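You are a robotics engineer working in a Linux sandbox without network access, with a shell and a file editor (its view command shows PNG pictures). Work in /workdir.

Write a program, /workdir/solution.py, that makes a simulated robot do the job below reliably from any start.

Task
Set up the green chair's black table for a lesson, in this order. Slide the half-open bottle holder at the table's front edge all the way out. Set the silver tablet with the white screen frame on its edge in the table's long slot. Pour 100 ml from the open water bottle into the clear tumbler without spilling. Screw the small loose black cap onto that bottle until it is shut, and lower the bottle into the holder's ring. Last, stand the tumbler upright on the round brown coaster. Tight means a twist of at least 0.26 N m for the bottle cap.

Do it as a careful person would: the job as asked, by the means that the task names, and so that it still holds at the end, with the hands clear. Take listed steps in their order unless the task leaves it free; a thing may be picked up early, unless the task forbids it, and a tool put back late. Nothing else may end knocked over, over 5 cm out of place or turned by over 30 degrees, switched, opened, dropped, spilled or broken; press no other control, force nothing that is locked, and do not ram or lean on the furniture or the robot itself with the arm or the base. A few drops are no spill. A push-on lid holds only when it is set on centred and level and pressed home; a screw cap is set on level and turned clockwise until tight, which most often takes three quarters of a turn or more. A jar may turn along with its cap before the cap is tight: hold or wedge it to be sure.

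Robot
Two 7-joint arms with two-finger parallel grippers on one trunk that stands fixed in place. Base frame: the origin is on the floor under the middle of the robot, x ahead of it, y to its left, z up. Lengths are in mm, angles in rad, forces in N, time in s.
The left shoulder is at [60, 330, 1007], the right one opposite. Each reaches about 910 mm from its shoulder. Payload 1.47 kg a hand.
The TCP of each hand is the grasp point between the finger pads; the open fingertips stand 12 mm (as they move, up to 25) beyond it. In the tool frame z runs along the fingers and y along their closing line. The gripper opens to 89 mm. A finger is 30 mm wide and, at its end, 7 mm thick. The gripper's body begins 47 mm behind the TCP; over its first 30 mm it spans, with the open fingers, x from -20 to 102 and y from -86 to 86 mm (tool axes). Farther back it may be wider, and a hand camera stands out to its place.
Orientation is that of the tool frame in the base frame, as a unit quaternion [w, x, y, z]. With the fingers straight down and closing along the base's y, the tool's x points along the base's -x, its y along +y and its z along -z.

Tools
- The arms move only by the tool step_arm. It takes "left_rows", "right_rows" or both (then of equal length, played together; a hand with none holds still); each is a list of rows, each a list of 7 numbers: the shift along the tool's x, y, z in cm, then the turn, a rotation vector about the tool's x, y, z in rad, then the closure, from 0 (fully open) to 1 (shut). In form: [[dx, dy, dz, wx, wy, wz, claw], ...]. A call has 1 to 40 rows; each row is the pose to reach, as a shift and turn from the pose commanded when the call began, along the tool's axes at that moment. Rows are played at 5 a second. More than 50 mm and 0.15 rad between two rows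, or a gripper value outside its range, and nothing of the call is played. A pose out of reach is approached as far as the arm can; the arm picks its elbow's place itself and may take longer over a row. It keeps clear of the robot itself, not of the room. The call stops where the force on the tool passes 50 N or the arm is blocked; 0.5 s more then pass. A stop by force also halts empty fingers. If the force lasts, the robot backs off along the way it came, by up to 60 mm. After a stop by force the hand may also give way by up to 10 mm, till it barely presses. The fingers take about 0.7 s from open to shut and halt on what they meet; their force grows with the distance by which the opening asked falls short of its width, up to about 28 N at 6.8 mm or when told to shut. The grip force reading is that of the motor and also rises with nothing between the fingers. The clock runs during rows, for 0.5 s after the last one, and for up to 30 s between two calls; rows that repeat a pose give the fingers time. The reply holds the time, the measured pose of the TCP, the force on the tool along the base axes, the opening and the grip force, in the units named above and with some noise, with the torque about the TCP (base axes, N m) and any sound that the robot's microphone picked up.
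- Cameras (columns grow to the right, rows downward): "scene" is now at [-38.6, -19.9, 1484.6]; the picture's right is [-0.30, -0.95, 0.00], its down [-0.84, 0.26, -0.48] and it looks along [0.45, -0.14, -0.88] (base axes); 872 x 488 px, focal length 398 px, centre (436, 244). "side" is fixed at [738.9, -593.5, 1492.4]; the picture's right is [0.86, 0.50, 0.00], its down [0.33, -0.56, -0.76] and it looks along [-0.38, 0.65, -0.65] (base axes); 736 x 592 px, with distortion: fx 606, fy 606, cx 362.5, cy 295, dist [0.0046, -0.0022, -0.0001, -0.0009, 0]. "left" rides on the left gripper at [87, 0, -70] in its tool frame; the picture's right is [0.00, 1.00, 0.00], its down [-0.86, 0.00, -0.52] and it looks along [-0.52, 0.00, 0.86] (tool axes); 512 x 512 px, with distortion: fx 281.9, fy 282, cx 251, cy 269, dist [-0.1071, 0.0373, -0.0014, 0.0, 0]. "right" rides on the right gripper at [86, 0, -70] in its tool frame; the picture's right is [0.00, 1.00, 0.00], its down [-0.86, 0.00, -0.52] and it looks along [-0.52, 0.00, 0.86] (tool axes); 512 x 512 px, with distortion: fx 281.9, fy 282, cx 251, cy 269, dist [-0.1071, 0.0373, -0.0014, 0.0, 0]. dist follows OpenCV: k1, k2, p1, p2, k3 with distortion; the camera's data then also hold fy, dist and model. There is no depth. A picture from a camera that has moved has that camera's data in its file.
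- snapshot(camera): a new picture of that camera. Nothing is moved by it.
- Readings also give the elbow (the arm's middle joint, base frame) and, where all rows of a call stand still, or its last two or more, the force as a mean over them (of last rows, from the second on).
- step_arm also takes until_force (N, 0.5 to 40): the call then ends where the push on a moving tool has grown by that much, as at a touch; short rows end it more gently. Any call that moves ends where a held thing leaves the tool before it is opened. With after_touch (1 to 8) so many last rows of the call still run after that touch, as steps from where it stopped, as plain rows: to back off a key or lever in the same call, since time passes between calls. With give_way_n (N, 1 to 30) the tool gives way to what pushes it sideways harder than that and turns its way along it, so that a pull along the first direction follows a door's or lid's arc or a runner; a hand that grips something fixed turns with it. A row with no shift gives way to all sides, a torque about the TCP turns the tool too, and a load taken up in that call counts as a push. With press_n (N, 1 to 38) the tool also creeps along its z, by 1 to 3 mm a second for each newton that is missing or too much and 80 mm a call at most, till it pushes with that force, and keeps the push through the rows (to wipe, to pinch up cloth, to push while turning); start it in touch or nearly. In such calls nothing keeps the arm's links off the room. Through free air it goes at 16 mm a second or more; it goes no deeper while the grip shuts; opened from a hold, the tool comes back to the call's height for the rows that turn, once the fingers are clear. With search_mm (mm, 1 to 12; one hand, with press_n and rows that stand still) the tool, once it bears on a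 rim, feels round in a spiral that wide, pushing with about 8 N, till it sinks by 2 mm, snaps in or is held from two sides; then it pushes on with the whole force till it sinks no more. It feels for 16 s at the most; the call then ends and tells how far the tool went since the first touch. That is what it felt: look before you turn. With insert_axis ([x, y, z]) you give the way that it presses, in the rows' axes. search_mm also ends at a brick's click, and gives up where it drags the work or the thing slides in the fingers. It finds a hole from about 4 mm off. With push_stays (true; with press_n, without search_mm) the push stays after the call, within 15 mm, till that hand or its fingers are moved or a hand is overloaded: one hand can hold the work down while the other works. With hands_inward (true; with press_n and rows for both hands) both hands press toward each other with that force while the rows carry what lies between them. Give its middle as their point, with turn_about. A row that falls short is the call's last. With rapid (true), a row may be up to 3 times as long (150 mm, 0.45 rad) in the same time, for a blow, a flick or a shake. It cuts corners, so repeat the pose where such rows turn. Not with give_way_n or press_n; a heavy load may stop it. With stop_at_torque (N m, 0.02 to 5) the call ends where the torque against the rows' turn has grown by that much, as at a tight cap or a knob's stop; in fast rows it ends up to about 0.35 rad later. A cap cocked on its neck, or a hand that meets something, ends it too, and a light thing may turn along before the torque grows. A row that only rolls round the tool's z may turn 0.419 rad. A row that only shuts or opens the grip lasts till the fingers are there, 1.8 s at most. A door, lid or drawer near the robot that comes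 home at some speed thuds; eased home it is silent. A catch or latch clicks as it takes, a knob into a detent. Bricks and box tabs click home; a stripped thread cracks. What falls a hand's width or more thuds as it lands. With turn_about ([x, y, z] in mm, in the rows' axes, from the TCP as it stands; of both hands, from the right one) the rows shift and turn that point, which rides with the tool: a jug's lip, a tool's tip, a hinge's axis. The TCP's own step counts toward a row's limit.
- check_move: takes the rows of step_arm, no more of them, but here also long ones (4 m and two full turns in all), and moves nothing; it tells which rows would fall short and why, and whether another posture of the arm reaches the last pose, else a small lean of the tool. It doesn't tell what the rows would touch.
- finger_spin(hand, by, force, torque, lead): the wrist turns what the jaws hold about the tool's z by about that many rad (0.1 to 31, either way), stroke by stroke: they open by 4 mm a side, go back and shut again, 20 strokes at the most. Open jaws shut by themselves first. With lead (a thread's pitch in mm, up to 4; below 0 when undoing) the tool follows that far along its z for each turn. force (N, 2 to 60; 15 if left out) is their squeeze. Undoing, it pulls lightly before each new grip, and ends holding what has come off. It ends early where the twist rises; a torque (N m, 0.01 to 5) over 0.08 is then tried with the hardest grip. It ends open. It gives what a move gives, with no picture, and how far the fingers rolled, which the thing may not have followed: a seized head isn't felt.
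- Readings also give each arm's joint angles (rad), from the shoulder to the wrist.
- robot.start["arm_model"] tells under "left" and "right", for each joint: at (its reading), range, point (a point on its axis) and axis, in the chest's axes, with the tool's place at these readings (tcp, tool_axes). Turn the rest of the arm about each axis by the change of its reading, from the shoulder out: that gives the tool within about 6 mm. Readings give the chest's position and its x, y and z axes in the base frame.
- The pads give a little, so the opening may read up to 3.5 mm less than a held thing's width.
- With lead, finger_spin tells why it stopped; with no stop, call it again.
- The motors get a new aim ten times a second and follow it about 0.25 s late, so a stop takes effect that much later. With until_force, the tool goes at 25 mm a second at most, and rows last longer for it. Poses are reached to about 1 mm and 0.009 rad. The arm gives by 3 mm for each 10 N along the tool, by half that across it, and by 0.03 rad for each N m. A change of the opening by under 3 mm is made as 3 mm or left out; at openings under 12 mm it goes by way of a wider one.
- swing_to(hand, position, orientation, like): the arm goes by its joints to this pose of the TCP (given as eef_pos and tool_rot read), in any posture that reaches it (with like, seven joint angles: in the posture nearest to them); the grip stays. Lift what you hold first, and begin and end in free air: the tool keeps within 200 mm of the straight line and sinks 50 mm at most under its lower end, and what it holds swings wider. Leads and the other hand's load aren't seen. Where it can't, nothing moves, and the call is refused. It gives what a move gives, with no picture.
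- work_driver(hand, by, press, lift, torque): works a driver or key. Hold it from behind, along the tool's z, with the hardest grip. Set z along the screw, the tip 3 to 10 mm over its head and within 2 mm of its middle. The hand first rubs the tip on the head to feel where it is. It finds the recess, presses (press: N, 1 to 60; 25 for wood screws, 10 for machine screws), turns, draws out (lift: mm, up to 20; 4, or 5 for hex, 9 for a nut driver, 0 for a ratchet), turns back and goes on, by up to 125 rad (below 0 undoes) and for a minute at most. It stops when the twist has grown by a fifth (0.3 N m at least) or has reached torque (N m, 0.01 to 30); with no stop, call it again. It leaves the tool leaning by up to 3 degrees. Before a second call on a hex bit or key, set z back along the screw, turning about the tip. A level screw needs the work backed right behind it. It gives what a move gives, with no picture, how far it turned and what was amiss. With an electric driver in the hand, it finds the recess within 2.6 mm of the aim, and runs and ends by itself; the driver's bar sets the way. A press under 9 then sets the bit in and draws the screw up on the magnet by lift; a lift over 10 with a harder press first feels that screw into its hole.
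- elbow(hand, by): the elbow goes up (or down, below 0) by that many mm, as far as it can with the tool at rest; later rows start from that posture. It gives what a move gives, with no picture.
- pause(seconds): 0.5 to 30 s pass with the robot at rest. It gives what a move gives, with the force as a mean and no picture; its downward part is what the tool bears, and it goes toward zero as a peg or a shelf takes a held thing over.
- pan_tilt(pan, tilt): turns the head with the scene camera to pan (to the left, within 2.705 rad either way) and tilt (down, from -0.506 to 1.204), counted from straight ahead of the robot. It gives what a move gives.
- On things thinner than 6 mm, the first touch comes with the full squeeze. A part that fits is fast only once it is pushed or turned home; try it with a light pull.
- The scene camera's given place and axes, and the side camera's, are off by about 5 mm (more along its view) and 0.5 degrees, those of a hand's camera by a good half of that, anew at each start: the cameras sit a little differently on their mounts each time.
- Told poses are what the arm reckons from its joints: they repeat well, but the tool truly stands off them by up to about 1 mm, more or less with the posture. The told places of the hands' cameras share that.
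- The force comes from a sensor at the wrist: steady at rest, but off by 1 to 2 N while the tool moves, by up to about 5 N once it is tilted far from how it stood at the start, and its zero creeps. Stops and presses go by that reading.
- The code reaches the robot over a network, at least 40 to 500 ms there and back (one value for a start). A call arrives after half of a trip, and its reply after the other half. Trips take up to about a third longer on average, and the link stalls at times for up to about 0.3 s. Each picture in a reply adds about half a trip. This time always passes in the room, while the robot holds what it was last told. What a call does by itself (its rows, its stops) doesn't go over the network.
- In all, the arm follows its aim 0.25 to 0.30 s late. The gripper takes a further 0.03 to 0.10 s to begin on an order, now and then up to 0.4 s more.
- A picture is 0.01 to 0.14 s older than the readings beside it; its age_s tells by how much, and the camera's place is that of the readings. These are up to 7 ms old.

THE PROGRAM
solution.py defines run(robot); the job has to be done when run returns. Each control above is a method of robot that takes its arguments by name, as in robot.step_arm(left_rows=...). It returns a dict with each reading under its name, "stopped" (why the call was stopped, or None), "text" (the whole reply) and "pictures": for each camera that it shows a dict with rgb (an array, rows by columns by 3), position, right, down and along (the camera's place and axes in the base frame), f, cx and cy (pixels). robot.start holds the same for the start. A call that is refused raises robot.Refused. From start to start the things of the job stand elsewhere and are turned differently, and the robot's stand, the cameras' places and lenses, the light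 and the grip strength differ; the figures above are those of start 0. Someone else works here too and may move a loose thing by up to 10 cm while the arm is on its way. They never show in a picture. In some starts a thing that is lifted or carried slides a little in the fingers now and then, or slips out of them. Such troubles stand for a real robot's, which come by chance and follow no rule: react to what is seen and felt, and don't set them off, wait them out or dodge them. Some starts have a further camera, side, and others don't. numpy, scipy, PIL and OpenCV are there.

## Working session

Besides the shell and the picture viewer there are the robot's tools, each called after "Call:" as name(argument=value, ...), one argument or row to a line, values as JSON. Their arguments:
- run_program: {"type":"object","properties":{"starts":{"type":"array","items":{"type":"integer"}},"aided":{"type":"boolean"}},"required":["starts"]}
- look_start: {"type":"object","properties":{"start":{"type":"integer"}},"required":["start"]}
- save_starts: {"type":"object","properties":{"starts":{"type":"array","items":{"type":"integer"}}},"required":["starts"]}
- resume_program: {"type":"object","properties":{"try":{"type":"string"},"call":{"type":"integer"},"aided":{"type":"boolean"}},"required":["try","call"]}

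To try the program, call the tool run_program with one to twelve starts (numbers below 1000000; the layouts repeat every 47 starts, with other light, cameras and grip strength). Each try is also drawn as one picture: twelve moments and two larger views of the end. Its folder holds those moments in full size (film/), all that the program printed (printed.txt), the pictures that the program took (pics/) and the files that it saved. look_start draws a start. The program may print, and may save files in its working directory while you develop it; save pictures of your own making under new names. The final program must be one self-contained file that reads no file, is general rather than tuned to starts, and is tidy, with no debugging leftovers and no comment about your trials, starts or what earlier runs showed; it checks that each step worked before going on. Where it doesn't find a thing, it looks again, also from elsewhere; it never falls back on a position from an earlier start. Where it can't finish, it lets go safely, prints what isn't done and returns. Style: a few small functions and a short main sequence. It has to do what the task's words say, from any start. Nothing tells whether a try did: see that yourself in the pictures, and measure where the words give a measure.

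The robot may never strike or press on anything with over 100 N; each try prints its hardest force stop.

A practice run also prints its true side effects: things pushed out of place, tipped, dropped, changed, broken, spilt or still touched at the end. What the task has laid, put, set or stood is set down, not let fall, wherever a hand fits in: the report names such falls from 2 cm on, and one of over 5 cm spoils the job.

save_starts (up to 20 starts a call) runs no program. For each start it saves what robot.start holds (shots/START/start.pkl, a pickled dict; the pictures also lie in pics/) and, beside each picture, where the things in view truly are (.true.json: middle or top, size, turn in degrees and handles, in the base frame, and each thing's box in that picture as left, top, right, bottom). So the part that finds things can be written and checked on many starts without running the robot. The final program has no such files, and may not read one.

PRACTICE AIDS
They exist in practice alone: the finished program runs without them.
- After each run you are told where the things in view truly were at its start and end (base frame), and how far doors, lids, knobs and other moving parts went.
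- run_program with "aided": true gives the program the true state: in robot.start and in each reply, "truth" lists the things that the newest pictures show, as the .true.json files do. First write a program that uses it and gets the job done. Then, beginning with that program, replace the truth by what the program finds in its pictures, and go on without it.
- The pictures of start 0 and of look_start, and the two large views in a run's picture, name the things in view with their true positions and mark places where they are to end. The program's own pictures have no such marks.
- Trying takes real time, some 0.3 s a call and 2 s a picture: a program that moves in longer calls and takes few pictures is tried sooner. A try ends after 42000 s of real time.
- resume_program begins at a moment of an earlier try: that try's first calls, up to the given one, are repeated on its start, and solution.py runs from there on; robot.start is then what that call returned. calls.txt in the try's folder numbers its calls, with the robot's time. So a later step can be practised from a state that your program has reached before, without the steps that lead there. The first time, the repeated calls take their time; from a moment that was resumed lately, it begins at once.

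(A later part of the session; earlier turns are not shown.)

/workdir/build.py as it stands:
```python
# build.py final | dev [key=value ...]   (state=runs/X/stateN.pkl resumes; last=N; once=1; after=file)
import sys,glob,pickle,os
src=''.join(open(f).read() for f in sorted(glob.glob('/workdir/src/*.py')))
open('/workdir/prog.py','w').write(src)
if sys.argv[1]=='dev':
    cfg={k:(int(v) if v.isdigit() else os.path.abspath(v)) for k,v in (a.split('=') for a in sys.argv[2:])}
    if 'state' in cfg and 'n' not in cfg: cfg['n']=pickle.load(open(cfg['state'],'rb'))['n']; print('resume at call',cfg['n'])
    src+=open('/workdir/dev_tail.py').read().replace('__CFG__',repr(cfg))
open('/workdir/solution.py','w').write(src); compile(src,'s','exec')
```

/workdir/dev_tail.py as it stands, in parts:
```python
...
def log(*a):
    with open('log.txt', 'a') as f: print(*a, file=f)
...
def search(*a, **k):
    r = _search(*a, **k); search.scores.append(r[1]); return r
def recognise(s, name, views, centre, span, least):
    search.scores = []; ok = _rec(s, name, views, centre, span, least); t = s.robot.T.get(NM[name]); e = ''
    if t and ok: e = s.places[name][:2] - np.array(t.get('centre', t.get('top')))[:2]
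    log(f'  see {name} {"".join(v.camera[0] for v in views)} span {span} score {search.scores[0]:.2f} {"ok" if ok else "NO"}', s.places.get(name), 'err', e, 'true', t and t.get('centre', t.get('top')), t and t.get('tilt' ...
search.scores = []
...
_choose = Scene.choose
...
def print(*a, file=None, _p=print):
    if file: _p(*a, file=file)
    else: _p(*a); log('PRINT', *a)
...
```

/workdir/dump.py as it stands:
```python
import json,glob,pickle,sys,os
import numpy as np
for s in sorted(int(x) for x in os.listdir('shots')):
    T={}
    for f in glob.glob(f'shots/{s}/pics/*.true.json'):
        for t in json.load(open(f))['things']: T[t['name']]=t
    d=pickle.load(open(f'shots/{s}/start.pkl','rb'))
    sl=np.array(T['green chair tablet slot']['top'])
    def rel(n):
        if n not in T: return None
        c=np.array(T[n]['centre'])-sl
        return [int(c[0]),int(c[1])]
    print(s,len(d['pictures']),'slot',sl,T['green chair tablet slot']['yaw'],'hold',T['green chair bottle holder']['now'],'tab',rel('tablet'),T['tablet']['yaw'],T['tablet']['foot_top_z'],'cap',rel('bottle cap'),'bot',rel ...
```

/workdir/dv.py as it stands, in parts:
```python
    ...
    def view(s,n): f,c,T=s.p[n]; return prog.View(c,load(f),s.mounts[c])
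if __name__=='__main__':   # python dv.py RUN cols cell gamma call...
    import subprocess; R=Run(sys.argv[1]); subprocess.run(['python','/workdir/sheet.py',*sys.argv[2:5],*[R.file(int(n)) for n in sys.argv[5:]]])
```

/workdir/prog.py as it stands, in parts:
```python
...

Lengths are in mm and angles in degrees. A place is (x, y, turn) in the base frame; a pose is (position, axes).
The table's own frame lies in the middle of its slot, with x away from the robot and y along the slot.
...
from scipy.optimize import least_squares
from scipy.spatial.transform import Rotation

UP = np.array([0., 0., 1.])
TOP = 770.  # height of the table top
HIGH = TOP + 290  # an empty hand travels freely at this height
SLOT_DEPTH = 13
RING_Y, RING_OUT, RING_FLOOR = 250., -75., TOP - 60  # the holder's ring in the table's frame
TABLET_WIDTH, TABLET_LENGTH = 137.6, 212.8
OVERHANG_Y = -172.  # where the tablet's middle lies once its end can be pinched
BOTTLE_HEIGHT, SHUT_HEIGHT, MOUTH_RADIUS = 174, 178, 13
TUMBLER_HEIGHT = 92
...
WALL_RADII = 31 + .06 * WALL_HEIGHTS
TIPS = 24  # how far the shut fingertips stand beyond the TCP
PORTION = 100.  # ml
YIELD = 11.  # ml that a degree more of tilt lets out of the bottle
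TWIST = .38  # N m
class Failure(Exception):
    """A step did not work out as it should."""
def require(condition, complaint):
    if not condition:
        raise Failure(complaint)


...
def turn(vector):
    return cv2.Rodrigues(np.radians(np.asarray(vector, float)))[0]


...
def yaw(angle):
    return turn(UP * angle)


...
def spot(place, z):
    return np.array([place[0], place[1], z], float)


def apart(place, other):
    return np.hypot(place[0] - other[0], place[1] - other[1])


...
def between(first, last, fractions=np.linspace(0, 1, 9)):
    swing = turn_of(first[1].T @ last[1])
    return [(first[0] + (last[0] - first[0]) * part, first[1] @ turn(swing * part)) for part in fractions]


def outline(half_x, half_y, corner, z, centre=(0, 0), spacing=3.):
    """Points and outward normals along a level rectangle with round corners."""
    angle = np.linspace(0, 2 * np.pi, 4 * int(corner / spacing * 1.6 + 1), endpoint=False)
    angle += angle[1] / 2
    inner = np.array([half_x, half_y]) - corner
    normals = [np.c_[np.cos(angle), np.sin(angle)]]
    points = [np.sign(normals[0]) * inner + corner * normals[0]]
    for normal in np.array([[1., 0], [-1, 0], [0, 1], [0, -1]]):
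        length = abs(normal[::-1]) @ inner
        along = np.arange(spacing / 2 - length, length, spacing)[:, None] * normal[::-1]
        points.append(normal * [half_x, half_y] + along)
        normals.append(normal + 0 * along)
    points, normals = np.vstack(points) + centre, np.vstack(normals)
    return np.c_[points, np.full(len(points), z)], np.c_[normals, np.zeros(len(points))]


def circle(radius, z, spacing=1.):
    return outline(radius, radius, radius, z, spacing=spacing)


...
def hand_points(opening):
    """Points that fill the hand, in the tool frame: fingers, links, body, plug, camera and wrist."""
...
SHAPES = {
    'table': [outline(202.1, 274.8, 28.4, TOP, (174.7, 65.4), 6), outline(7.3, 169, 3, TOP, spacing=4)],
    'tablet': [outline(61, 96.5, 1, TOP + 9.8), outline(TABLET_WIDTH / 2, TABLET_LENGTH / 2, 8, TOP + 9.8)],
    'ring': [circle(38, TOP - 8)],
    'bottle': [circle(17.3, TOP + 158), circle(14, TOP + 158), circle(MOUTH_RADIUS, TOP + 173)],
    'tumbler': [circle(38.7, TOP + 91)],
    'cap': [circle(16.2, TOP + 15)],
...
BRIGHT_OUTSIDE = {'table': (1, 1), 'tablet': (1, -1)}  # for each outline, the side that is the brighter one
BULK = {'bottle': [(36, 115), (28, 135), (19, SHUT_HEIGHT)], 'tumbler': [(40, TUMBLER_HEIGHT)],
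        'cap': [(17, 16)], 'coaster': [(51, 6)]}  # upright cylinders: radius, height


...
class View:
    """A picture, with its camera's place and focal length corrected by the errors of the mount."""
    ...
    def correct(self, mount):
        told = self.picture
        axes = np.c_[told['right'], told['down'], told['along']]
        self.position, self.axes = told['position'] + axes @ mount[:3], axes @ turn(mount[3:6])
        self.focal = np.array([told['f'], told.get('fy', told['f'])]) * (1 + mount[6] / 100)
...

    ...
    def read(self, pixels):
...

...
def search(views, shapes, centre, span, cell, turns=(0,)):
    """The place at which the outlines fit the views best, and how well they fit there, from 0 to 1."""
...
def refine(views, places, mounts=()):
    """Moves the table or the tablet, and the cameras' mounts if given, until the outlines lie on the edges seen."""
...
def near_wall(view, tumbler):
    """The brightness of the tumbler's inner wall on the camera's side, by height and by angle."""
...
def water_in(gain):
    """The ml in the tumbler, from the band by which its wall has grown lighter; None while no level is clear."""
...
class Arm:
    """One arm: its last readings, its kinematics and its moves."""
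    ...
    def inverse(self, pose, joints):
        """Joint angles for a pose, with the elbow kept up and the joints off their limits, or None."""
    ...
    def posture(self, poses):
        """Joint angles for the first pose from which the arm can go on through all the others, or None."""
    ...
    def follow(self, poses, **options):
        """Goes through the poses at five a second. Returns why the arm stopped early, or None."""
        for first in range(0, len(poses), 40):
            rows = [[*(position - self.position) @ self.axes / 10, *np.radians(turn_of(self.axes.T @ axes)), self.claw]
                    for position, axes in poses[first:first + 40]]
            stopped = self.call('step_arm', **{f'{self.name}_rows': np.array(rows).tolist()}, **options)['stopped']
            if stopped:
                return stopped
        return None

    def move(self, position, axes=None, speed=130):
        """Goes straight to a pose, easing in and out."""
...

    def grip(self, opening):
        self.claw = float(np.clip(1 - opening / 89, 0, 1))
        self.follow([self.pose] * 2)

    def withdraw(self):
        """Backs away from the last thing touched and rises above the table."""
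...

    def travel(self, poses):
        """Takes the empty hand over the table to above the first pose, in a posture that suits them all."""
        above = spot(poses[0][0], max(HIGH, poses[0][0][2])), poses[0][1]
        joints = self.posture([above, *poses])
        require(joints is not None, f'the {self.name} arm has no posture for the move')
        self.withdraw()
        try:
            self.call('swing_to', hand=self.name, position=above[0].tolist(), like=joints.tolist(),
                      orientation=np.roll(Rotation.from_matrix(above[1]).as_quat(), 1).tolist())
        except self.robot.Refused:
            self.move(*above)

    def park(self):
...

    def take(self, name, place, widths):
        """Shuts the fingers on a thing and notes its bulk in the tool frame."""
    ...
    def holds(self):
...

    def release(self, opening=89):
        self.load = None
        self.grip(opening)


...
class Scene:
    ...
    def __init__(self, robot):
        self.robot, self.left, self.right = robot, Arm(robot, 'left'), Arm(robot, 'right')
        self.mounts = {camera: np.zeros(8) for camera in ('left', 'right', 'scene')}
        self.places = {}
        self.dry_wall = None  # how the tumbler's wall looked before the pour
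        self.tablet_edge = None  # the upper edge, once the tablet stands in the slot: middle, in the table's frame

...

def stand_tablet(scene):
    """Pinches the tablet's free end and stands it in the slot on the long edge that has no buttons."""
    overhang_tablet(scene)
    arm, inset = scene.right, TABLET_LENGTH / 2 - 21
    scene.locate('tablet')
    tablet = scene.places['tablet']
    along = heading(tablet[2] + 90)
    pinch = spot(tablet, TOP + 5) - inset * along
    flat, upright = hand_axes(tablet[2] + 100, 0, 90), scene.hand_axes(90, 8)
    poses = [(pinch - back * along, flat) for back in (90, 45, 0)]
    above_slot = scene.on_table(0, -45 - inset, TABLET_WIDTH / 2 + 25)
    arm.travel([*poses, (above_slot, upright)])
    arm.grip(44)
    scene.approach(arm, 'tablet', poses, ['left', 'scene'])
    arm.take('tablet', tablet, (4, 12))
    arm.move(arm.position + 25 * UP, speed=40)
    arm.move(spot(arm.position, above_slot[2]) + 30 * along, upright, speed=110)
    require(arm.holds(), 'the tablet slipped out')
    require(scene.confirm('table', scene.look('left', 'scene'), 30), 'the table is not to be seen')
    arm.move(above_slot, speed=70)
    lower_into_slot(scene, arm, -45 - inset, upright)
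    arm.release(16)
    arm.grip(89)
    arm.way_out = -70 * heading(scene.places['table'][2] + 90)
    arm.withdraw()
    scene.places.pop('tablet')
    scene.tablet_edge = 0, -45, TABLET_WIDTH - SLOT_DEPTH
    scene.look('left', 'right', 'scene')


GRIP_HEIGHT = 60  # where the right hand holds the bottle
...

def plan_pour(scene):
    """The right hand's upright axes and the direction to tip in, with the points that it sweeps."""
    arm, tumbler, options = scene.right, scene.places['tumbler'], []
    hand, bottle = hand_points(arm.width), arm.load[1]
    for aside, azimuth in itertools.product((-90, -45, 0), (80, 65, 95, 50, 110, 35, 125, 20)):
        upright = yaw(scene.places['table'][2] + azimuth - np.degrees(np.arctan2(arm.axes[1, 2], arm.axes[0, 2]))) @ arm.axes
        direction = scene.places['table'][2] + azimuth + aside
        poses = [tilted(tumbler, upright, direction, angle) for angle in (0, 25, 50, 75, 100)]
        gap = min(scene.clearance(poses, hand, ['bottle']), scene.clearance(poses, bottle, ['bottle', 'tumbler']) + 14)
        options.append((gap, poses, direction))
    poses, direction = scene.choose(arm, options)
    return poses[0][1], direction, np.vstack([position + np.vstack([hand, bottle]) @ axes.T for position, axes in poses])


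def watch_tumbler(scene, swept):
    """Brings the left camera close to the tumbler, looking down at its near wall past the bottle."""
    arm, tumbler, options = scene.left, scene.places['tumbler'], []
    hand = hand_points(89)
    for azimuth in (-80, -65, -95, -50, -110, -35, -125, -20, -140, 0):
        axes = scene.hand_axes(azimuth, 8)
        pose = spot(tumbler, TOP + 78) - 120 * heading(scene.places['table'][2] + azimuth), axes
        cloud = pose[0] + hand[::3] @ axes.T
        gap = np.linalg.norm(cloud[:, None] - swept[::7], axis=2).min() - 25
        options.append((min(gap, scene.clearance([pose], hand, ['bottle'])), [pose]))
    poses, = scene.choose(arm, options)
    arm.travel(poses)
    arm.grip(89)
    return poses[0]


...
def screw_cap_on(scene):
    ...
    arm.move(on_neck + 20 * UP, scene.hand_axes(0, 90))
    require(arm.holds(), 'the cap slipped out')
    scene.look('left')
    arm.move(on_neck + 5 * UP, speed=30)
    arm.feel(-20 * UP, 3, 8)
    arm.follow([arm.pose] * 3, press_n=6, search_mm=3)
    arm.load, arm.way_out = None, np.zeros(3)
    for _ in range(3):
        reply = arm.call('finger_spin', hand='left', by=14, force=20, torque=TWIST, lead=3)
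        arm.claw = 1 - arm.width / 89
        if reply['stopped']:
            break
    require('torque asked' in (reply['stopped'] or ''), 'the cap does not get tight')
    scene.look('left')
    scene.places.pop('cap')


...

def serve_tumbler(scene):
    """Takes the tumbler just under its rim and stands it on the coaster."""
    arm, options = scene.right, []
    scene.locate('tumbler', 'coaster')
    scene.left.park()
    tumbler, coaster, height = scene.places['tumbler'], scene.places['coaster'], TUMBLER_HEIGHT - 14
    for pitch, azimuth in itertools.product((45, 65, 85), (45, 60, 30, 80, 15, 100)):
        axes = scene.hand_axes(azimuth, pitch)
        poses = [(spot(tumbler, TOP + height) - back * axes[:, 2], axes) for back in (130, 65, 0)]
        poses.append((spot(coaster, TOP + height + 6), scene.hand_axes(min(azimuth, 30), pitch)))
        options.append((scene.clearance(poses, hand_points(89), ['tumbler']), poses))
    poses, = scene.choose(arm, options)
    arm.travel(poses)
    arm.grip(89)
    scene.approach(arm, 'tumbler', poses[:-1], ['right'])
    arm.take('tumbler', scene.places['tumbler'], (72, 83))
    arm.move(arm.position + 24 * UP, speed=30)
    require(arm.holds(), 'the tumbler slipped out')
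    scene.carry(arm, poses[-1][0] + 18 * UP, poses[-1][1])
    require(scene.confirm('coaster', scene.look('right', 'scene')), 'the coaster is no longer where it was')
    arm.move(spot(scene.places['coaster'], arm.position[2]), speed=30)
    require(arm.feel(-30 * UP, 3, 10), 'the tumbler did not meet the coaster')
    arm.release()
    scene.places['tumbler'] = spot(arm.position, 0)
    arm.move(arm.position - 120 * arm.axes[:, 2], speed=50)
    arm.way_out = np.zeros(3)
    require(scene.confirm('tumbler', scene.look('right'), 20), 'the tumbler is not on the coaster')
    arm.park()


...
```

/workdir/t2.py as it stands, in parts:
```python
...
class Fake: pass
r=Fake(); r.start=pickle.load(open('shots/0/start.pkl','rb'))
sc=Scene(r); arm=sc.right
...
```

View /workdir/v/a.png

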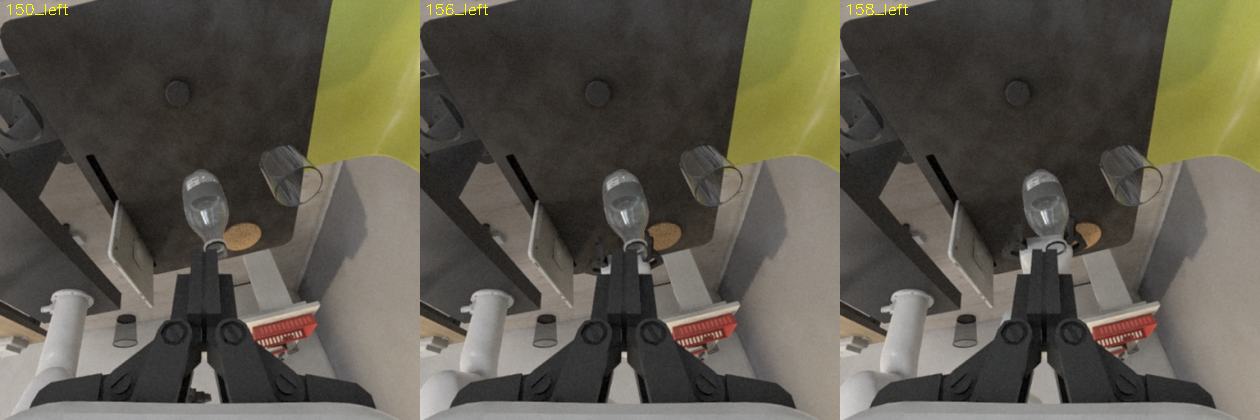

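```bash
cd /workdir && python - <<'EOF'
s=open('src/a_geometry.py').read()
s=s.replace("OVERHANG_Y = -172.  # where the tablet's middle lies once its end can be pinched\n","")
s=s.replace("SLOT_DEPTH = 13\n","RIGHT_EDGE, SLOT_DEPTH = -209.4, 13\n")
s=s.replace("    'tumbler': [circle(38.7","    'shut bottle': [circle(16.2, TOP + SHUT_HEIGHT)],\n    'tumbler': [circle(38.7")
s=s.replace("""BULK = {'bottle': [(36, 115), (28, 135), (19, SHUT_HEIGHT)], 'tumbler': [(40, TUMBLER_HEIGHT)],
        'cap': [(17, 16)], 'coaster': [(51, 6)]}  # upright cylinders: radius, height
""","""BULK = {'bottle': [(35, 115), (28, 135), (19, SHUT_HEIGHT)], 'tumbler': [(40, TUMBLER_HEIGHT)],
        'cap': [(17, 16)], 'coaster': [(51, 6)]}  # upright cylinders: radius, height
BULK['shut bottle'] = BULK['bottle']
""")
s=s.replace("from scipy.spatial.transform","from scipy.spatial import KDTree\nfrom scipy.spatial.transform")
s=s.replace("def outline(","def cloud(poses, points):\n    \"\"\"Where points that ride with the tool are at all these poses.\"\"\"\n    return np.vstack([position + points @ axes.T for position, axes in poses])\n\n\ndef outline(",1)
open('src/a_geometry.py','w').write(s)

s=open('src/c_arm.py').read()
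s=s.replace("""    def grip(self, opening):
        self.claw = float(np.clip(1 - opening / 89, 0, 1))
        self.follow([self.pose] * 2)
""","""    def grip(self, opening):
        self.claw = float(np.clip(1 - opening / 89, 0, 1))
        if abs(self.width - opening) > 1:
            self.follow([self.pose] * 2)
""")
s=s.replace("""    def release(self, opening=89):""","""    def check_hold(self):
        require(self.holds(), f'the {self.load[0]} slipped out')

    def lower_into(self, seat, axes, depth, offsets, force):
        \"\"\"Lowers the load into a recess that deep, trying to the sides if it meets the rim.\"\"\"
        for offset in offsets:
            self.move(seat + offset + (depth + 12) * UP, axes, speed=60)
            self.feel(-(depth + 16) * UP, force, 10 + depth / 6)
            self.check_hold()
            if self.position[2] < seat[2] + depth / 2:
                return
            self.move(self.position + 12 * UP, speed=40)
        raise Failure(f'the {self.load[0]} does not go in')

    def release(self, opening=89):""")
open('src/c_arm.py','w').write(s)
EOF
cat > src/d_scene.py <<'EOF'
# ---------------------------------------------------------------- what the robot knows of the scene

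class Scene:
    """The two arms, the cameras' mounts and the last seen place of each thing."""

    def __init__(self, robot):
        self.robot, self.left, self.right = robot, Arm(robot, 'left'), Arm(robot, 'right')
        self.mounts = {camera: np.zeros(8) for camera in ('left', 'right', 'scene')}
        self.places = {}
        self.tablet_edge = None  # once the tablet stands in the slot: the middle of its top, in the table's frame
        self.dry_wall = None  # how the tumbler's wall looked before the pour
        self.tilt = 42.  # up to this angle the bottle lets no water out

    def look(self, *cameras):
        return [View(camera, self.robot.snapshot(camera=camera)['pictures'][camera], self.mounts[camera])
                for camera in cameras]

    def on_table(self, x, y, height=0):
        table = self.places['table']
        return spot(table, TOP) + yaw(table[2]) @ [x, y, height]

    def in_table(self, place):
        table = self.places['table']
        return (spot(place, 0) - spot(table, 0)) @ yaw(table[2])

    def heading(self, azimuth):
        return heading(self.places['table'][2] + azimuth)

    def hand_axes(self, azimuth, pitch, roll=0):
        return hand_axes(self.places['table'][2] + azimuth, pitch, roll)

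    def overlook(self, arm, stand, target, azimuth):
        """Puts a hand high over the table, as near to the stand as it easily gets, pointing at the target."""
        position = self.on_table(*stand, HIGH + 20 - TOP)
        reach = position[:2] - arm.pivots[1][:2]
        position[:2] -= reach * max(0, 1 - 500 / np.linalg.norm(reach))
        towards = self.on_table(*target) - position
        lean = np.cross(-UP, towards) / np.linalg.norm(towards)
        arm.travel([(position, turn(np.degrees(lean)) @ self.hand_axes(azimuth, 90))])
        arm.grip(89)

    def tour(self, shift=0):
        """Four views of the table from the left hand."""
        if self.right.position[2] > HIGH - 20:
            self.right.park()
        views = []
        for stand, azimuth in (((110, 150), 170), ((170, 90), -90), ((220, 170), 0), ((150, 230), 80)):
            self.overlook(self.left, np.add(stand, shift), (190, 140), azimuth)
            views += self.look('left')
        return views

    def recognise(self, name, views, centre, span, least):
        """Notes the place of a thing if the views show it within the span."""
        if name in BRIGHT_OUTSIDE:
            turns = np.arange(-45, 46, 3.) if span > 30 else self.places[name][2] + np.arange(-6., 7, 1.5)
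            place, score = search(views, SHAPES[name], centre, span, 4 if span > 30 else 2, turns)
            if score > least:
                self.places[name] = refine(views, {name: place})[0][name][:3]
        else:
            place, score = search(views, SHAPES[name], centre, span, 1.5)
            if score > least:
                self.places[name] = search(views, SHAPES[name], place, 5, .6)[0]
        return score > least

    def confirm(self, name, views):
        """Whether the views show a thing about where it was rather than elsewhere; its place is brought up to date."""
        if name not in self.places:
            return False
        place = self.places[name]
        elsewhere = search(views, SHAPES[name], place, 120, 3 if name in BRIGHT_OUTSIDE else 1.5, [place[2]])[1]
        return self.recognise(name, views, place, 12, max(.25, elsewhere - .15))

    def track_table(self, views):
        """The chair swivels and rolls easily, so its table is measured again and again."""
        require(self.recognise('table', views, self.places['table'], 30, .25), 'the table is not to be seen')

    def find(self, name, views=()):
        """Looks for a thing all over the table: in the views given, then from more and more sides."""
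        for shift in (None, 0, (60, -70), (-40, 70)):
            views = views if shift is None else self.tour(shift)
            if views and self.recognise(name, views, self.on_table(175, 65), 330, .4):
                return
        raise Failure(f'the {name} is not to be seen')

    def locate(self, *names):
        """Brings the places of the table and of these things up to date, and leaves the left hand watching the first."""
        for name in names[::-1]:
            for again in (False, True):
                if again or name not in self.places:
                    self.find(name)
                x, y, _ = self.in_table(self.places[name])
                self.overlook(self.left, (x - 20, max(y + 60, 150)), (x, y), 80)
                views = self.look('left')
                self.track_table(views + self.look('scene'))
                if self.confirm(name, views):
                    break

    def obstacles(self, ignore):
        """Upright cylinders (x, y, radius, top) that hold all that stands on the table."""
        cylinders = [(*self.places[name][:2], radius, TOP + height) for name in BULK
                     if name in self.places and name not in ignore for radius, height in BULK[name]]
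        if self.tablet_edge is not None:
            x, y, height = self.tablet_edge
            cylinders += [(*self.on_table(x * part, y + along)[:2], 10, TOP + height * part)
                          for part in (.4, .7, 1) for along in np.linspace(-100, 100, 11)]
        return np.array(cylinders).reshape(-1, 4)

    def clearance(self, poses, points, ignore=()):
        """The least gap between points that ride with the tool and the things on the table."""
        x, y, z = cloud(poses, points).T
        middle_x, middle_y, radius, top = self.obstacles(ignore).T[:, :, None]
        return np.maximum(np.hypot(x - middle_x, y - middle_y) - radius, z - top).min(initial=100)

    def choose(self, arm, options):
        """Of (gap, poses, ...) in order of liking: the first that is roomy, or else the roomiest, that is within reach
        and clear of the other hand."""
        other = self.right if arm is self.left else self.left
        hand = KDTree(cloud([other.pose], hand_points(other.width)))
        for option in sorted(options, key=lambda option: -min(option[0], 22)):
            poses = [(spot(option[1][0][0], HIGH), option[1][0][1]), *option[1]]
            if option[0] > 2 and hand.query(cloud(poses, hand_points(60)))[0].min() > 25 and arm.posture(poses) is not None:
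                return option[1:]
        raise Failure(f'the {arm.name} hand finds no room')

    def approach(self, arm, name, poses, cameras):
        """Goes through the poses, which end at a thing, making sure on the way that it has not been moved."""
        planned = self.places[name]
        for position, axes in poses:
            if not self.confirm(name, self.look(*cameras)):
                self.places.pop(name)
                raise Failure(f'the {name} is no longer where it was')
            shift = spot(self.places[name] - planned, 0)
            arm.move(position + shift, axes, speed=110 if position is poses[0][0] else 50)
            arm.way_out = poses[0][0] + shift - arm.position

    def carry(self, arm, position, axes):
        """Carries the load to a pose, no higher than the things in the way ask for."""
        name, load = arm.load
        points = np.vstack([hand_points(arm.width), load])
        for z in max(arm.position[2], position[2]) + np.arange(0, 181, 20):
            level = (spot(arm.position, z), arm.axes), (spot(position, z), axes)
            if self.clearance(between(*level), points, [name]) > 8:
                break
        for pose in (*level, (position, axes)):
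            if np.linalg.norm(pose[0] - arm.position) > 2 or pose is level[1]:
                arm.move(*pose, speed=70)
                arm.check_hold()

    def let_go(self):
        """Puts back what the hands hold and takes them clear."""
        for arm in (self.left, self.right):
            try:
                if arm.holds() and np.linalg.norm(arm.position - arm.origin[0]) > 10:
                    arm.move(arm.position, arm.origin[1], speed=70)
                    self.carry(arm, arm.origin[0] + 20 * UP, arm.origin[1])
                    arm.feel(-30 * UP, 2.5)
                if arm.load is not None:
                    arm.release()
                arm.park()
            except (Failure, self.robot.Refused) as trouble:
                print(f'Could not clear the {arm.name} hand: {trouble}')


EOF
cat > src/e_steps.py <<'EOF'
# ---------------------------------------------------------------- the things and the holder

def survey(scene):
    """Finds the table, measures the cameras' mounts on its edges and the tablet's, and finds the loose things."""
    views, head_turns = scene.look('scene', 'left', 'right'), [(0, .95), (.6, .95), (-.6, .95), (0, .6)]
    while not scene.recognise('table', views, np.array([420, 0]), 450, .45):
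        require(head_turns, 'the table is not to be seen')
        pan, tilt = head_turns.pop(0)
        scene.robot.pan_tilt(pan=pan, tilt=tilt)
        views = scene.look('scene')
    scene.left.park()
    for stand, azimuth in (((50, -110), 160), ((130, -10), 80), ((190, -120), 0)):
        scene.overlook(scene.right, stand, (140, -60), azimuth)
        views += scene.look('right')
    scene.find('tablet', views)
    tour = scene.tour()
    views += tour + scene.look('scene')
    places, scene.mounts = refine(views, {name: scene.places[name] for name in ('table', 'tablet')}, scene.mounts)
    scene.places = {name: place[:3] for name, place in places.items()}
    for view in views:
        view.correct(scene.mounts[view.camera])
    for name in ('bottle', 'tumbler', 'cap'):
        scene.find(name, tour)
    scene.find('coaster', [view for view in views if view.camera != 'left'])


def ring_position(scene):
    """How far out the holder's ring is, as x in the table's frame, seen from the right hand."""
    views = scene.look('right')
    scene.track_table(views)
    require(scene.recognise('ring', views, scene.on_table(RING_OUT + 25, RING_Y), 45, .2), 'the ring is not to be seen')
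    return scene.in_table(scene.places['ring'])[0]


def slide_holder_out(scene):
    """Hooks the shut fingers into the ring and draws the holder to its stop."""
    arm, axes = scene.right, scene.hand_axes(90, 90)
    scene.left.park()
    arm.travel([(scene.on_table(x, RING_Y, -2), axes) for x in (RING_OUT + 20, RING_OUT - 30)])
    arm.grip(0)
    arm.move(scene.on_table(RING_OUT + 20, RING_Y, 190))
    arm.move(scene.on_table(ring_position(scene) - 17, RING_Y, 40))
    require(not arm.feel(-42 * UP, 6, 25), 'the fingers missed the ring')
    arm.move(scene.on_table(RING_OUT - 20, RING_Y, -2), speed=30)
    stopped = arm.feel(scene.on_table(RING_OUT - 36, RING_Y, -2) - arm.position, 4.5, 10)
    arm.move(arm.position + 8 * scene.heading(0), speed=30)
    arm.move(spot(arm.position, TOP + 190))
    require(ring_position(scene) < RING_OUT + (5 if stopped else 2), 'the holder is not all the way out')
    arm.park()


# ---------------------------------------------------------------- the tablet

def steady_table(scene):
    """Presses the left hand's fingers on a free spot, as the chair swivels under the least sideways push."""
    arm, options = scene.left, []
    for x, y, azimuth in itertools.product((30, 90), (270, 310, 220), (-140, 80, -90, 170)):
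        poses = [(scene.on_table(x, y, TIPS + height), scene.hand_axes(azimuth, 90)) for height in (120, 60, 0)]
        options.append((scene.clearance(poses, hand_points(0)), poses))
    poses, = scene.choose(arm, options)
    arm.travel(poses)
    arm.grip(0)
    arm.move(poses[-1][0] + 15 * UP)
    require(arm.feel(-25 * UP, 3), 'the left hand did not meet the table')
    arm.follow([arm.pose] * 4, press_n=8, push_stays=True)


def tablet_end(scene, side):
    """The middle of the lying tablet's left (1) or right (-1) end, in the table's frame."""
    tablet = scene.places['tablet']
    return scene.in_table(spot(tablet, 0) + side * TABLET_LENGTH / 2 * heading(tablet[2] + 90))


def push_tablet(scene, distance):
    """Pushes the tablet to the right by its end: with spread fingers, or, where that is barred, a short way off centre."""
    arm, options, (x, y, _) = scene.right, [], tablet_end(scene, 1)
    skew = np.sin(np.radians(scene.places['tablet'][2] - scene.places['table'][2]))
    stances = (70, 0), (30, 0), (20, -20), (20, 20), (20, -35), (20, 35), (10, -48)
    for (opening, aside), lean in itertools.product(stances, (0, 14, 26)):
        behind = 19.5 - lean / 5 + skew * aside + abs(skew) * opening / 2
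        poses = [(scene.on_table(x + aside, y + behind, TIPS + height), scene.hand_axes(-90, 90 + lean))
                 for height in (170, 80, 20, 0)]
        options.append((scene.clearance(poses, hand_points(opening)) + 12, poses, opening, aside))
    poses, opening, aside = scene.choose(arm, options)
    arm.travel(poses)
    arm.grip(opening)
    scene.approach(arm, 'tablet', poses[:-1], ['right', 'scene'])
    require(arm.feel(-35 * UP, 3) and arm.position[2] < TOP + TIPS + 8, 'the fingers did not reach the table')
    distance, way = min(distance, 25) if aside else distance, scene.heading(-90)
    arm.move(arm.position + 2.5 * UP, speed=30)
    arm.move(arm.position + (distance + 4) * way, speed=25)
    arm.way_out = 20 * UP - 6 * way
    arm.withdraw()
    scene.places['tablet'] = scene.places['tablet'] + distance * way


def overhang_tablet(scene):
    """Slides the tablet's end out over the table's right edge: only a little if it would drag the coaster along."""
    for pushes in range(6):
        scene.overlook(scene.right, (90, -110), (140, -100), 0)
        views = scene.look('right', 'scene')
        scene.track_table(views)
        if not scene.confirm('tablet', views):
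            scene.find('tablet', views)
        scene.recognise('coaster', views, scene.places['coaster'], 60, .35)
        x, y, _ = scene.in_table(scene.places['coaster']) - scene.in_table(scene.places['tablet'])
        on_coaster = abs(x) < TABLET_WIDTH / 2 + 54 and abs(y) < TABLET_LENGTH / 2 + 50
        distance = tablet_end(scene, -1)[1] - RIGHT_EDGE + (31 if on_coaster else 66)
        if distance < 4 + 2 * pushes * (not on_coaster):
            scene.left.withdraw()
            return
        if scene.left.position[2] > TOP + 50:
            steady_table(scene)
        push_tablet(scene, distance)
    raise Failure('the tablet does not slide')


def check_tablet_stands(scene, y):
    """Finds the upper edge of the tablet, which may lean either way in the slot."""
    views, fits = scene.look('left', 'scene'), []
    for lean in np.radians(np.arange(-36, 37, 4)):
        edge = TABLET_WIDTH * np.sin(lean), y, TABLET_WIDTH * np.cos(lean) - SLOT_DEPTH
        shapes = [outline(5, TABLET_LENGTH / 2, 1, TOP + edge[2])]
        fits.append((search(views, shapes, scene.on_table(*edge), 8, 1.5, [scene.places['table'][2]])[1], edge))
    require(max(fits)[0] > .5, 'the tablet is not seen standing')
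    scene.tablet_edge = max(fits)[1]


def stand_tablet(scene):
    """Pinches the tablet's free end and stands it in the slot on the long edge that has no buttons."""
    overhang_tablet(scene)
    arm, options, middle = scene.right, [], -45
    scene.locate('tablet')
    tablet = scene.places['tablet']
    along = heading(tablet[2] + 90)
    inset = TABLET_LENGTH / 2 - min(21, RIGHT_EDGE - tablet_end(scene, -1)[1] - TIPS - 6)
    for slant in (8, 4, 0):
        poses = [(spot(tablet, TOP + 5) - (inset + back) * along, hand_axes(tablet[2] + 90 + slant, 0, 90))
                 for back in (70, 45, 0)]
        poses.append((scene.on_table(0, middle - inset, TABLET_WIDTH / 2 + 25), scene.hand_axes(90, slant)))
        options.append((100, poses))
    poses, = scene.choose(arm, options)
    arm.travel(poses)
    arm.grip(44)
    scene.approach(arm, 'tablet', poses[:-1], ['left', 'scene'])
    arm.take('tablet', scene.places.pop('tablet'), (4, 12))
    above, upright = poses[-1]
    arm.move(arm.position + 25 * UP, speed=40)
    arm.check_hold()
    arm.move(spot(arm.position, above[2]), upright, speed=110)
    arm.check_hold()
    scene.track_table(scene.look('left', 'scene'))
    arm.move(above, speed=70)
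    arm.lower_into(scene.on_table(0, middle - inset, TABLET_WIDTH / 2 - SLOT_DEPTH), upright, SLOT_DEPTH,
                   [x * scene.heading(0) for x in (0, 3, -3, 6, -6)], 6)
    arm.release(16)
    arm.grip(89)
    arm.way_out = 70 * scene.heading(-90)
    arm.withdraw()
    check_tablet_stands(scene, middle)


# ---------------------------------------------------------------- the water

def tilted(tumbler, upright, direction, angle):
    """The pose that tips the bottle towards the direction, with its lip over the tumbler once water may run."""
    sine, cosine, neck = np.sin(np.radians(angle)), np.cos(np.radians(angle)), BOTTLE_HEIGHT - GRIP_HEIGHT
    back = max(104, neck * sine + MOUTH_RADIUS * cosine + 14)
    lip = TOP + TUMBLER_HEIGHT + np.interp(angle, [60, 70, 80, 90], [36, 22, 14, 12])
    z = max(TOP + 94, lip - neck * cosine + MOUTH_RADIUS * sine)
    return spot(tumbler, z) - back * heading(direction), turn(angle * heading(direction + 90)) @ upright


def take_bottle(scene):
    """Grips the bottle from the side, along the roomiest way."""
    arm, options = scene.right, []
    scene.locate('bottle')
    for azimuth in (90, 80, 100, 70, 110, 60, 120, 50, 130, 40):
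        axes = scene.hand_axes(azimuth, 8)
        poses = [(spot(scene.places['bottle'], TOP + GRIP_HEIGHT) - back * axes[:, 2], axes) for back in (95, 45, 0)]
        options.append((scene.clearance([*poses, (poses[0][0] + 60 * UP, axes)], hand_points(86), ['bottle']), poses))
    poses, = scene.choose(arm, options)
    arm.travel(poses)
    arm.grip(86)
    scene.approach(arm, 'bottle', poses, ['left'])
    arm.take('bottle', scene.places['bottle'], (56, 72))


def plan_pour(scene):
    """The right hand's upright axes and the direction to tip in, with the points that hand and bottle sweep."""
    arm, tumbler, options = scene.right, scene.places['tumbler'], []
    hand, bottle = hand_points(arm.width), arm.load[1]
    for aside, azimuth in itertools.product((-90, -45, 0), (80, 65, 95, 50, 110, 35, 125, 20)):
        direction = scene.places['table'][2] + azimuth + aside
        poses = [tilted(tumbler, scene.hand_axes(azimuth, 8), direction, angle) for angle in (0, 25, 50, 75, 100)]
        gap = min(scene.clearance(poses, hand, ['bottle']), scene.clearance(poses, bottle, ['bottle', 'tumbler']) + 14)
        options.append((gap, poses, direction))
    poses, direction = scene.choose(arm, options)
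    return poses[0][1], direction, cloud(poses, np.vstack([hand, bottle]))


def watch_tumbler(scene, swept):
    """Brings the left camera close to the tumbler, looking down at its near wall past the bottle."""
    arm, tumbler, options = scene.left, scene.places['tumbler'], []
    hand, swept = hand_points(89), KDTree(swept)
    for azimuth in (-80, -65, -95, -50, -110, -35, -125, -20, -140, 0):
        poses = [(spot(tumbler, TOP + 78) - 120 * scene.heading(azimuth), scene.hand_axes(azimuth, 8))]
        options.append((min(swept.query(cloud(poses, hand))[0].min() - 20, scene.clearance(poses, hand, ['bottle'])), poses))
    poses, = scene.choose(arm, options)
    arm.travel(poses)
    arm.move(*poses[0])
    seen, score = search(scene.look('left'), SHAPES['tumbler'], tumbler, 20, 1)
    require(score > .2 and apart(seen, tumbler) < 12, 'the tumbler is no longer where it was')


def meter_out(scene, upright, direction):
    """Tips the bottle until water shows, then pours ever smaller doses, reading the level when it has settled."""
    arm, tumbler = scene.right, scene.places['tumbler']

    def tip(angles):
        stopped = arm.follow([tilted(tumbler, upright, direction, angle) for angle in angles])
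        arm.check_hold()
        require(not stopped, 'the bottle met something')
        return near_wall(scene.look('left')[0], tumbler)

    angle, step, poured, highest = scene.tilt, 0., 0., 0.
    wall = tip(np.linspace(0, angle, 14))
    if scene.dry_wall is None:
        scene.dry_wall = wall
    while True:
        before, seen = poured, water_in(wall - scene.dry_wall)
        if seen is None or seen < highest - 10:
            poured += YIELD * step * (1 if before else .5)
        else:
            poured, highest = seen, max(highest, seen)
        if poured > PORTION - 2.5 or angle > 112:
            break
        if poured:
            step = np.clip((.8 * (PORTION - poured) - .3 * (poured - before)) / YIELD, .1, 2)
            angles = [angle - 2.5] + [angle + step] * 16 + [angle + step - 2.5] + [angle + step - 5] * 13
        else:
            step = np.interp(angle, [50, 75], [4, 2])
            angles = [angle + step] * 3
        scene.tilt, angle = max(scene.tilt, angle - 6), angle + step
        wall = tip(angles)
    tip(np.r_[np.arange(angle - 8, 0, -5), 0])
    require(poured > PORTION - 2.5, 'the bottle ran dry')


def set_bottle_down(scene):
    """Stands the bottle where the left hand has room both for it and for the cap."""
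    arm, options = scene.right, []
    points = np.vstack([hand_points(89), arm.load[1]])
    for x, y, azimuth in itertools.product((150, 120, 180, 210, 100), (70, 30, 110, -10, -50, 150), (85, 100, 70, 115)):
        position, axes = scene.on_table(x, y, GRIP_HEIGHT), scene.hand_axes(azimuth, 8)
        gap = scene.clearance([(position - back * axes[:, 2], axes) for back in (0, 85, 170)], points, ['bottle'])
        if apart(position, scene.left.pivots[1]) < 620:
            options.append((min(gap, apart(position, scene.places['cap']) - 125), [(position, axes)]))
    ((position, axes),), = scene.choose(arm, options)
    scene.carry(arm, position + 22 * UP, axes)
    require(arm.feel(-34 * UP, 2.5, 10), 'the bottle did not meet the table')
    arm.origin, arm.way_out = arm.pose, -170 * axes[:, 2]
    scene.places['bottle'] = spot(arm.position, 0)


def pour(scene):
    """Pours the portion and sets the bottle down on a free spot, where the right hand keeps it."""
    arm = scene.right
    scene.locate('tumbler')
    take_bottle(scene)
    arm.move(arm.position + 30 * UP, speed=30)
    arm.check_hold()
    scene.locate('tumbler')
    upright, direction, swept = plan_pour(scene)
    scene.carry(arm, *tilted(scene.places['tumbler'], upright, direction, 0))
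    watch_tumbler(scene, swept)
    meter_out(scene, upright, direction)
    scene.left.withdraw()
    set_bottle_down(scene)


# ---------------------------------------------------------------- the cap, the ring and the coaster

def take_cap(scene):
    """Grips the cap from two sides in turn, which centres it between the left fingers."""
    arm, options = scene.left, []
    scene.locate('cap')
    for azimuth in (-60, -90, -30, -120, 0, -150):
        poses = [(spot(scene.places['cap'], TOP + height), scene.hand_axes(azimuth, 90)) for height in (130, 70, CAP_GRIP)]
        turned = between(poses[-1], (poses[-1][0], scene.hand_axes(azimuth + 90, 90)))
        options.append((scene.clearance(poses + turned, hand_points(50), ['cap']), poses + turned[-1:]))
    poses, = scene.choose(arm, options)
    arm.travel(poses)
    arm.grip(50)
    scene.approach(arm, 'cap', poses[:-1], ['left'])
    arm.grip(0)
    arm.grip(50)
    arm.move(arm.position, poses[-1][1], speed=180)
    arm.take('cap', scene.places.pop('cap'), (28, 35))


def find_neck(scene):
    """Measures the neck from two opposite sides with the left camera, so that the camera's own errors cancel."""
    arm, views = scene.left, []
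    scene.locate('bottle')
    for azimuth in (-120, 60):
        pose = spot(scene.places['bottle'], TOP + 240), scene.hand_axes(azimuth, 90)
        arm.travel([pose])
        arm.move(*pose)
        views += scene.look('left')
    require(scene.confirm('bottle', views), 'the neck is not to be seen')


def screw_cap_on(scene):
    """Sets the cap on the neck and turns it tight while the right hand holds the bottle on the table."""
    arm = scene.left
    if not scene.right.holds():
        take_bottle(scene)
        set_bottle_down(scene)
    find_neck(scene)
    take_cap(scene)
    on_neck = spot(scene.places['bottle'], TOP + BOTTLE_HEIGHT + CAP_GRIP)
    arm.move(spot(arm.position, on_neck[2] + 20))
    arm.move(on_neck + 20 * UP, scene.hand_axes(0, 90))
    arm.check_hold()
    arm.move(on_neck + 5 * UP, speed=30)
    arm.feel(-20 * UP, 3, 8)
    arm.follow([arm.pose] * 3, press_n=6, search_mm=3)
    arm.check_hold()
    arm.load, arm.way_out = None, np.zeros(3)
    for _ in range(3):
        stopped = arm.call('finger_spin', hand='left', by=14, force=20, torque=TWIST, lead=3)['stopped']
        arm.claw = 1 - arm.width / 89
        if stopped:
            break
    require('torque asked' in (stopped or ''), 'the cap does not get tight')
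    arm.move(spot(arm.position, TOP + SHUT_HEIGHT + TIPS + 10), speed=60)
    arm.grip(0)
    require(arm.feel(-14 * UP, 3, 8) and arm.position[2] < TOP + SHUT_HEIGHT + TIPS + 2, 'the cap sits too high')
    arm.move(arm.position + 10 * UP, speed=40)
    scene.places['shut bottle'] = scene.places.pop('bottle')


def stow_bottle(scene):
    """Carries the shut bottle by its cap and lowers it into the holder's ring."""
    arm, axes, height = scene.left, scene.hand_axes(0, 90), SHUT_HEIGHT + 4
    if scene.right.load is None:
        scene.locate('shut bottle')
        arm.travel([(spot(scene.places['shut bottle'], TOP + height), axes)])
        scene.approach(arm, 'shut bottle', [(spot(scene.places['shut bottle'], TOP + 240), axes)] * 2, ['left'])
    arm.grip(56)
    arm.move(spot(scene.places['shut bottle'], TOP + height), speed=40)
    arm.take('shut bottle', scene.places['shut bottle'], (28, 38))
    scene.right.release()
    scene.right.withdraw()
    arm.move(arm.position + 22 * UP, speed=40)
    arm.check_hold()
    scene.carry(arm, scene.on_table(RING_OUT, RING_Y, height + 22), axes)
    scene.track_table(scene.look('left', 'scene'))
    arm.lower_into(scene.on_table(RING_OUT, RING_Y, height - RING_DEPTH), axes, RING_DEPTH,
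                   [np.zeros(3)] + [4 * scene.heading(azimuth) for azimuth in (0, 180, 90, -90)], 2.5)
    arm.release(62)
    scene.places['shut bottle'] = spot(arm.position, 0)
    arm.withdraw()


def serve_tumbler(scene):
    """Takes the tumbler just under its rim and stands it on the coaster."""
    arm, options, height = scene.right, [], TUMBLER_HEIGHT - 14
    arm.park()
    scene.locate('tumbler', 'coaster')
    scene.left.park()
    for pitch, azimuth in itertools.product((45, 65, 85), (45, 60, 30, 80, 15, 100)):
        axes = scene.hand_axes(azimuth, pitch)
        poses = [(spot(scene.places['tumbler'], TOP + height) - back * axes[:, 2], axes) for back in (130, 65, 0)]
        poses.append((spot(scene.places['coaster'], TOP + height + 6), scene.hand_axes(min(azimuth, 30), pitch)))
        options.append((scene.clearance(poses, hand_points(89), ['tumbler']), poses))
    poses, = scene.choose(arm, options)
    arm.travel(poses)
    arm.grip(89)
    scene.approach(arm, 'tumbler', poses[:-1], ['right'])
    arm.take('tumbler', scene.places['tumbler'], (72, 83))
    arm.move(arm.position + 24 * UP, speed=30)
    arm.check_hold()
    scene.carry(arm, poses[-1][0] + 18 * UP, poses[-1][1])
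    require(scene.confirm('coaster', scene.look('right', 'scene')), 'the coaster is no longer where it was')
    arm.move(spot(scene.places['coaster'], arm.position[2]), speed=30)
    require(arm.feel(-30 * UP, 3, 10), 'the tumbler did not meet the coaster')
    arm.release()
    scene.places['tumbler'], arm.way_out = spot(arm.position, 0), -120 * arm.axes[:, 2]
    arm.withdraw()
    rim = [circle(38.7, TOP + TUMBLER_HEIGHT + 5)]
    require(search(scene.look('right', 'scene'), rim, scene.places['coaster'], 12, 1)[1] > .2, 'the tumbler is not on the coaster')
    arm.park()


STEPS = [('find the things', survey), ('slide the holder out', slide_holder_out),
         ('stand the tablet in the slot', stand_tablet), ('pour the water', pour),
         ('screw the cap on', screw_cap_on), ('lower the bottle into the ring', stow_bottle),
         ('stand the tumbler on the coaster', serve_tumbler)]


def attempt(scene, title, step):
    """Tries a step a few times, clearing the hands after each miss."""
    for _ in range(4):
        try:
            step(scene)
            return True
        except (Failure, scene.robot.Refused) as trouble:
            print(f'Could not {title}: {trouble}.')
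            scene.let_go()
    return False


def run(robot):
    scene = Scene(robot)
    for index, (title, step) in enumerate(STEPS):
        if not attempt(scene, title, step):
            print('Not done:', '; '.join(title for title, _ in STEPS[index:]))
            return
    print('The table is set up.')
EOF
python - <<'EOF'
s=open('/workdir/src/a_geometry.py').read()
s=s.replace("RING_Y, RING_OUT, RING_FLOOR = 250., -75., TOP - 60  #","RING_Y, RING_OUT, RING_DEPTH = 250., -75., 60  #")
s=s.replace("TIPS = 24","GRIP_HEIGHT, CAP_GRIP = 60, 26  # the TCP's height over the underside of the bottle and of the cap\nTIPS = 24")
open('/workdir/src/a_geometry.py','w').write(s)
s=open('/workdir/dev_tail.py').read()
s=s.replace("NM = {","NM = {'shut bottle': 'water bottle', ")
s=s.replace("score {search.scores[0]:.2f} {","score {search.scores[0]:.2f}/{least:.2f} {")
s=s.replace("""    search.scores = []; ok""","""    search.scores = []; ok""").replace("search.scores.append(r[1]); return r","search.scores.append(r[1])\n    who = sys._getframe(1).f_code.co_name\n    if who in ('watch_tumbler', 'serve_tumbler') or who == 'check_tablet_stands' and r[1] > .45: log('  search', who, r[0], round(r[1], 2))\n    return r")
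s=s.replace("'true', t and t.get('centre', t.get('top')), t and t.get('tilt'))","*(() if ok and len(e) and abs(e).max() < 5 else ('true', t and t.get('centre', t.get('top')))))")
open('/workdir/dev_tail.py','w').write(s)
EOF
cat > dry.py <<'EOF'
# kinematic dry run of the planners over all known layouts
import sys,re,subprocess,pickle,traceback,numpy as np,prog
from prog import *
from multiprocessing import Pool
np.set_printoptions(suppress=True,precision=1)
start=pickle.load(open('shots/0/start.pkl','rb'))
def layouts():
    L=[]
    for l in subprocess.run(['python','dump.py'],capture_output=True,text=True).stdout.split('\n'):
        if not l: continue
        g=lambda k:[float(x) for x in re.findall(r'-?\d+\.?\d*',l.split(k+' [')[1].split(']')[0])]
        L.append(dict(n=l.split()[0],slot=g('slot')[:2],bottle=g('bot'),tumbler=g('tum'),coaster=g('coa'),cap=[155,235],tablet=[137,-85]))
    return L
class R:
    class Refused(Exception): pass
    start=start
def one(L):
    notes=[]; cur=['']
    def call(s,control,**a):
        if control=='swing_to':
            s.joints=np.array(a['like']); s.position=np.array(a['position']); s.axes=Rotation.from_quat(np.roll(a['orientation'],-1)).as_matrix()
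        elif control=='step_arm':
            rows=a[s.name+'_rows']; p0,A0=s.position,s.axes
            for r in rows[3::4]+rows[-1:]:
                pose=(p0+A0@np.array(r[:3])*10,A0@cv2.Rodrigues(np.array(r[3:6]))[0]); j=s.inverse(pose,s.joints)
                if j is None:
                    f=sys._getframe(2); w=[]
                    while f.f_code.co_name!='one': w.append(f.f_code.co_name); f=f.f_back
                    notes.append('reach:'+s.name[0]+':'+'/'.join(w[::-1]))
                else: s.joints=j
            s.position,s.axes=pose; s.width=89*(1-rows[-1][6])
        s.pose=s.position,s.axes; return dict(stopped='torque asked' if control=='finger_spin' else None)
    Arm.call=call
    def feel(s,shift,force,speed=15):
        s.follow([(s.position+shift*(1-min(10/np.linalg.norm(shift),.25)),s.axes)]); return force!=6 or speed!=25
    Arm.feel=feel
    if not hasattr(Arm,'_take'): Arm._take=Arm.take; Scene._choose=Scene.choose
    Arm.take=lambda s,n,p,w: Arm._take(s,n,p,(-1,99))
    def choose(s,arm,options):
        r=Scene._choose(s,arm,options); i=[k for k,o in enumerate(options) if o[1] is r[0]][0]; w=sys._getframe(1).f_code.co_name
        if options[i][0]<15 or w in('plan_pour',) or i and w in ('watch_tumbler','serve_tumbler','stand_tablet'): notes.append(f'{w[:9]}#{i}:{options[i][0]:.0f}')
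        return r
    Scene.choose=choose
    Scene.look=lambda s,*c:[None]; Scene.confirm=lambda s,*a:True; Scene.track_table=lambda s,v:None; Scene.recognise=lambda s,*a:True
    prog.ring_position=lambda s:-75; prog.search=lambda v,sh,c,*a:(c,.9); prog.near_wall=lambda *a:0
    prog.check_tablet_stands=lambda s,y:setattr(s,'tablet_edge',(0,y,124.6))
    w=iter([0]*13+[50,80,100]); prog.water_in=lambda g:next(w)
    prog.require=lambda c,m: c or (_ for _ in ()).throw(Failure(m)) if 'posture' in m else None
    sc=Scene(R()); sc.places['table']=np.array([*L['slot'],1.3])
    for k in ('bottle','tumbler','coaster','cap','tablet'): sc.places[k]=spot(sc.on_table(*L[k]),0)
    sc.left.park(); sc.right.park(); sc.tour()
    for t,step in STEPS[1:]:
        try: step(sc)
        except Failure as e: notes.append(f'FAIL {step.__name__}/{traceback.extract_tb(e.__traceback__)[2].name}: {e}'); break
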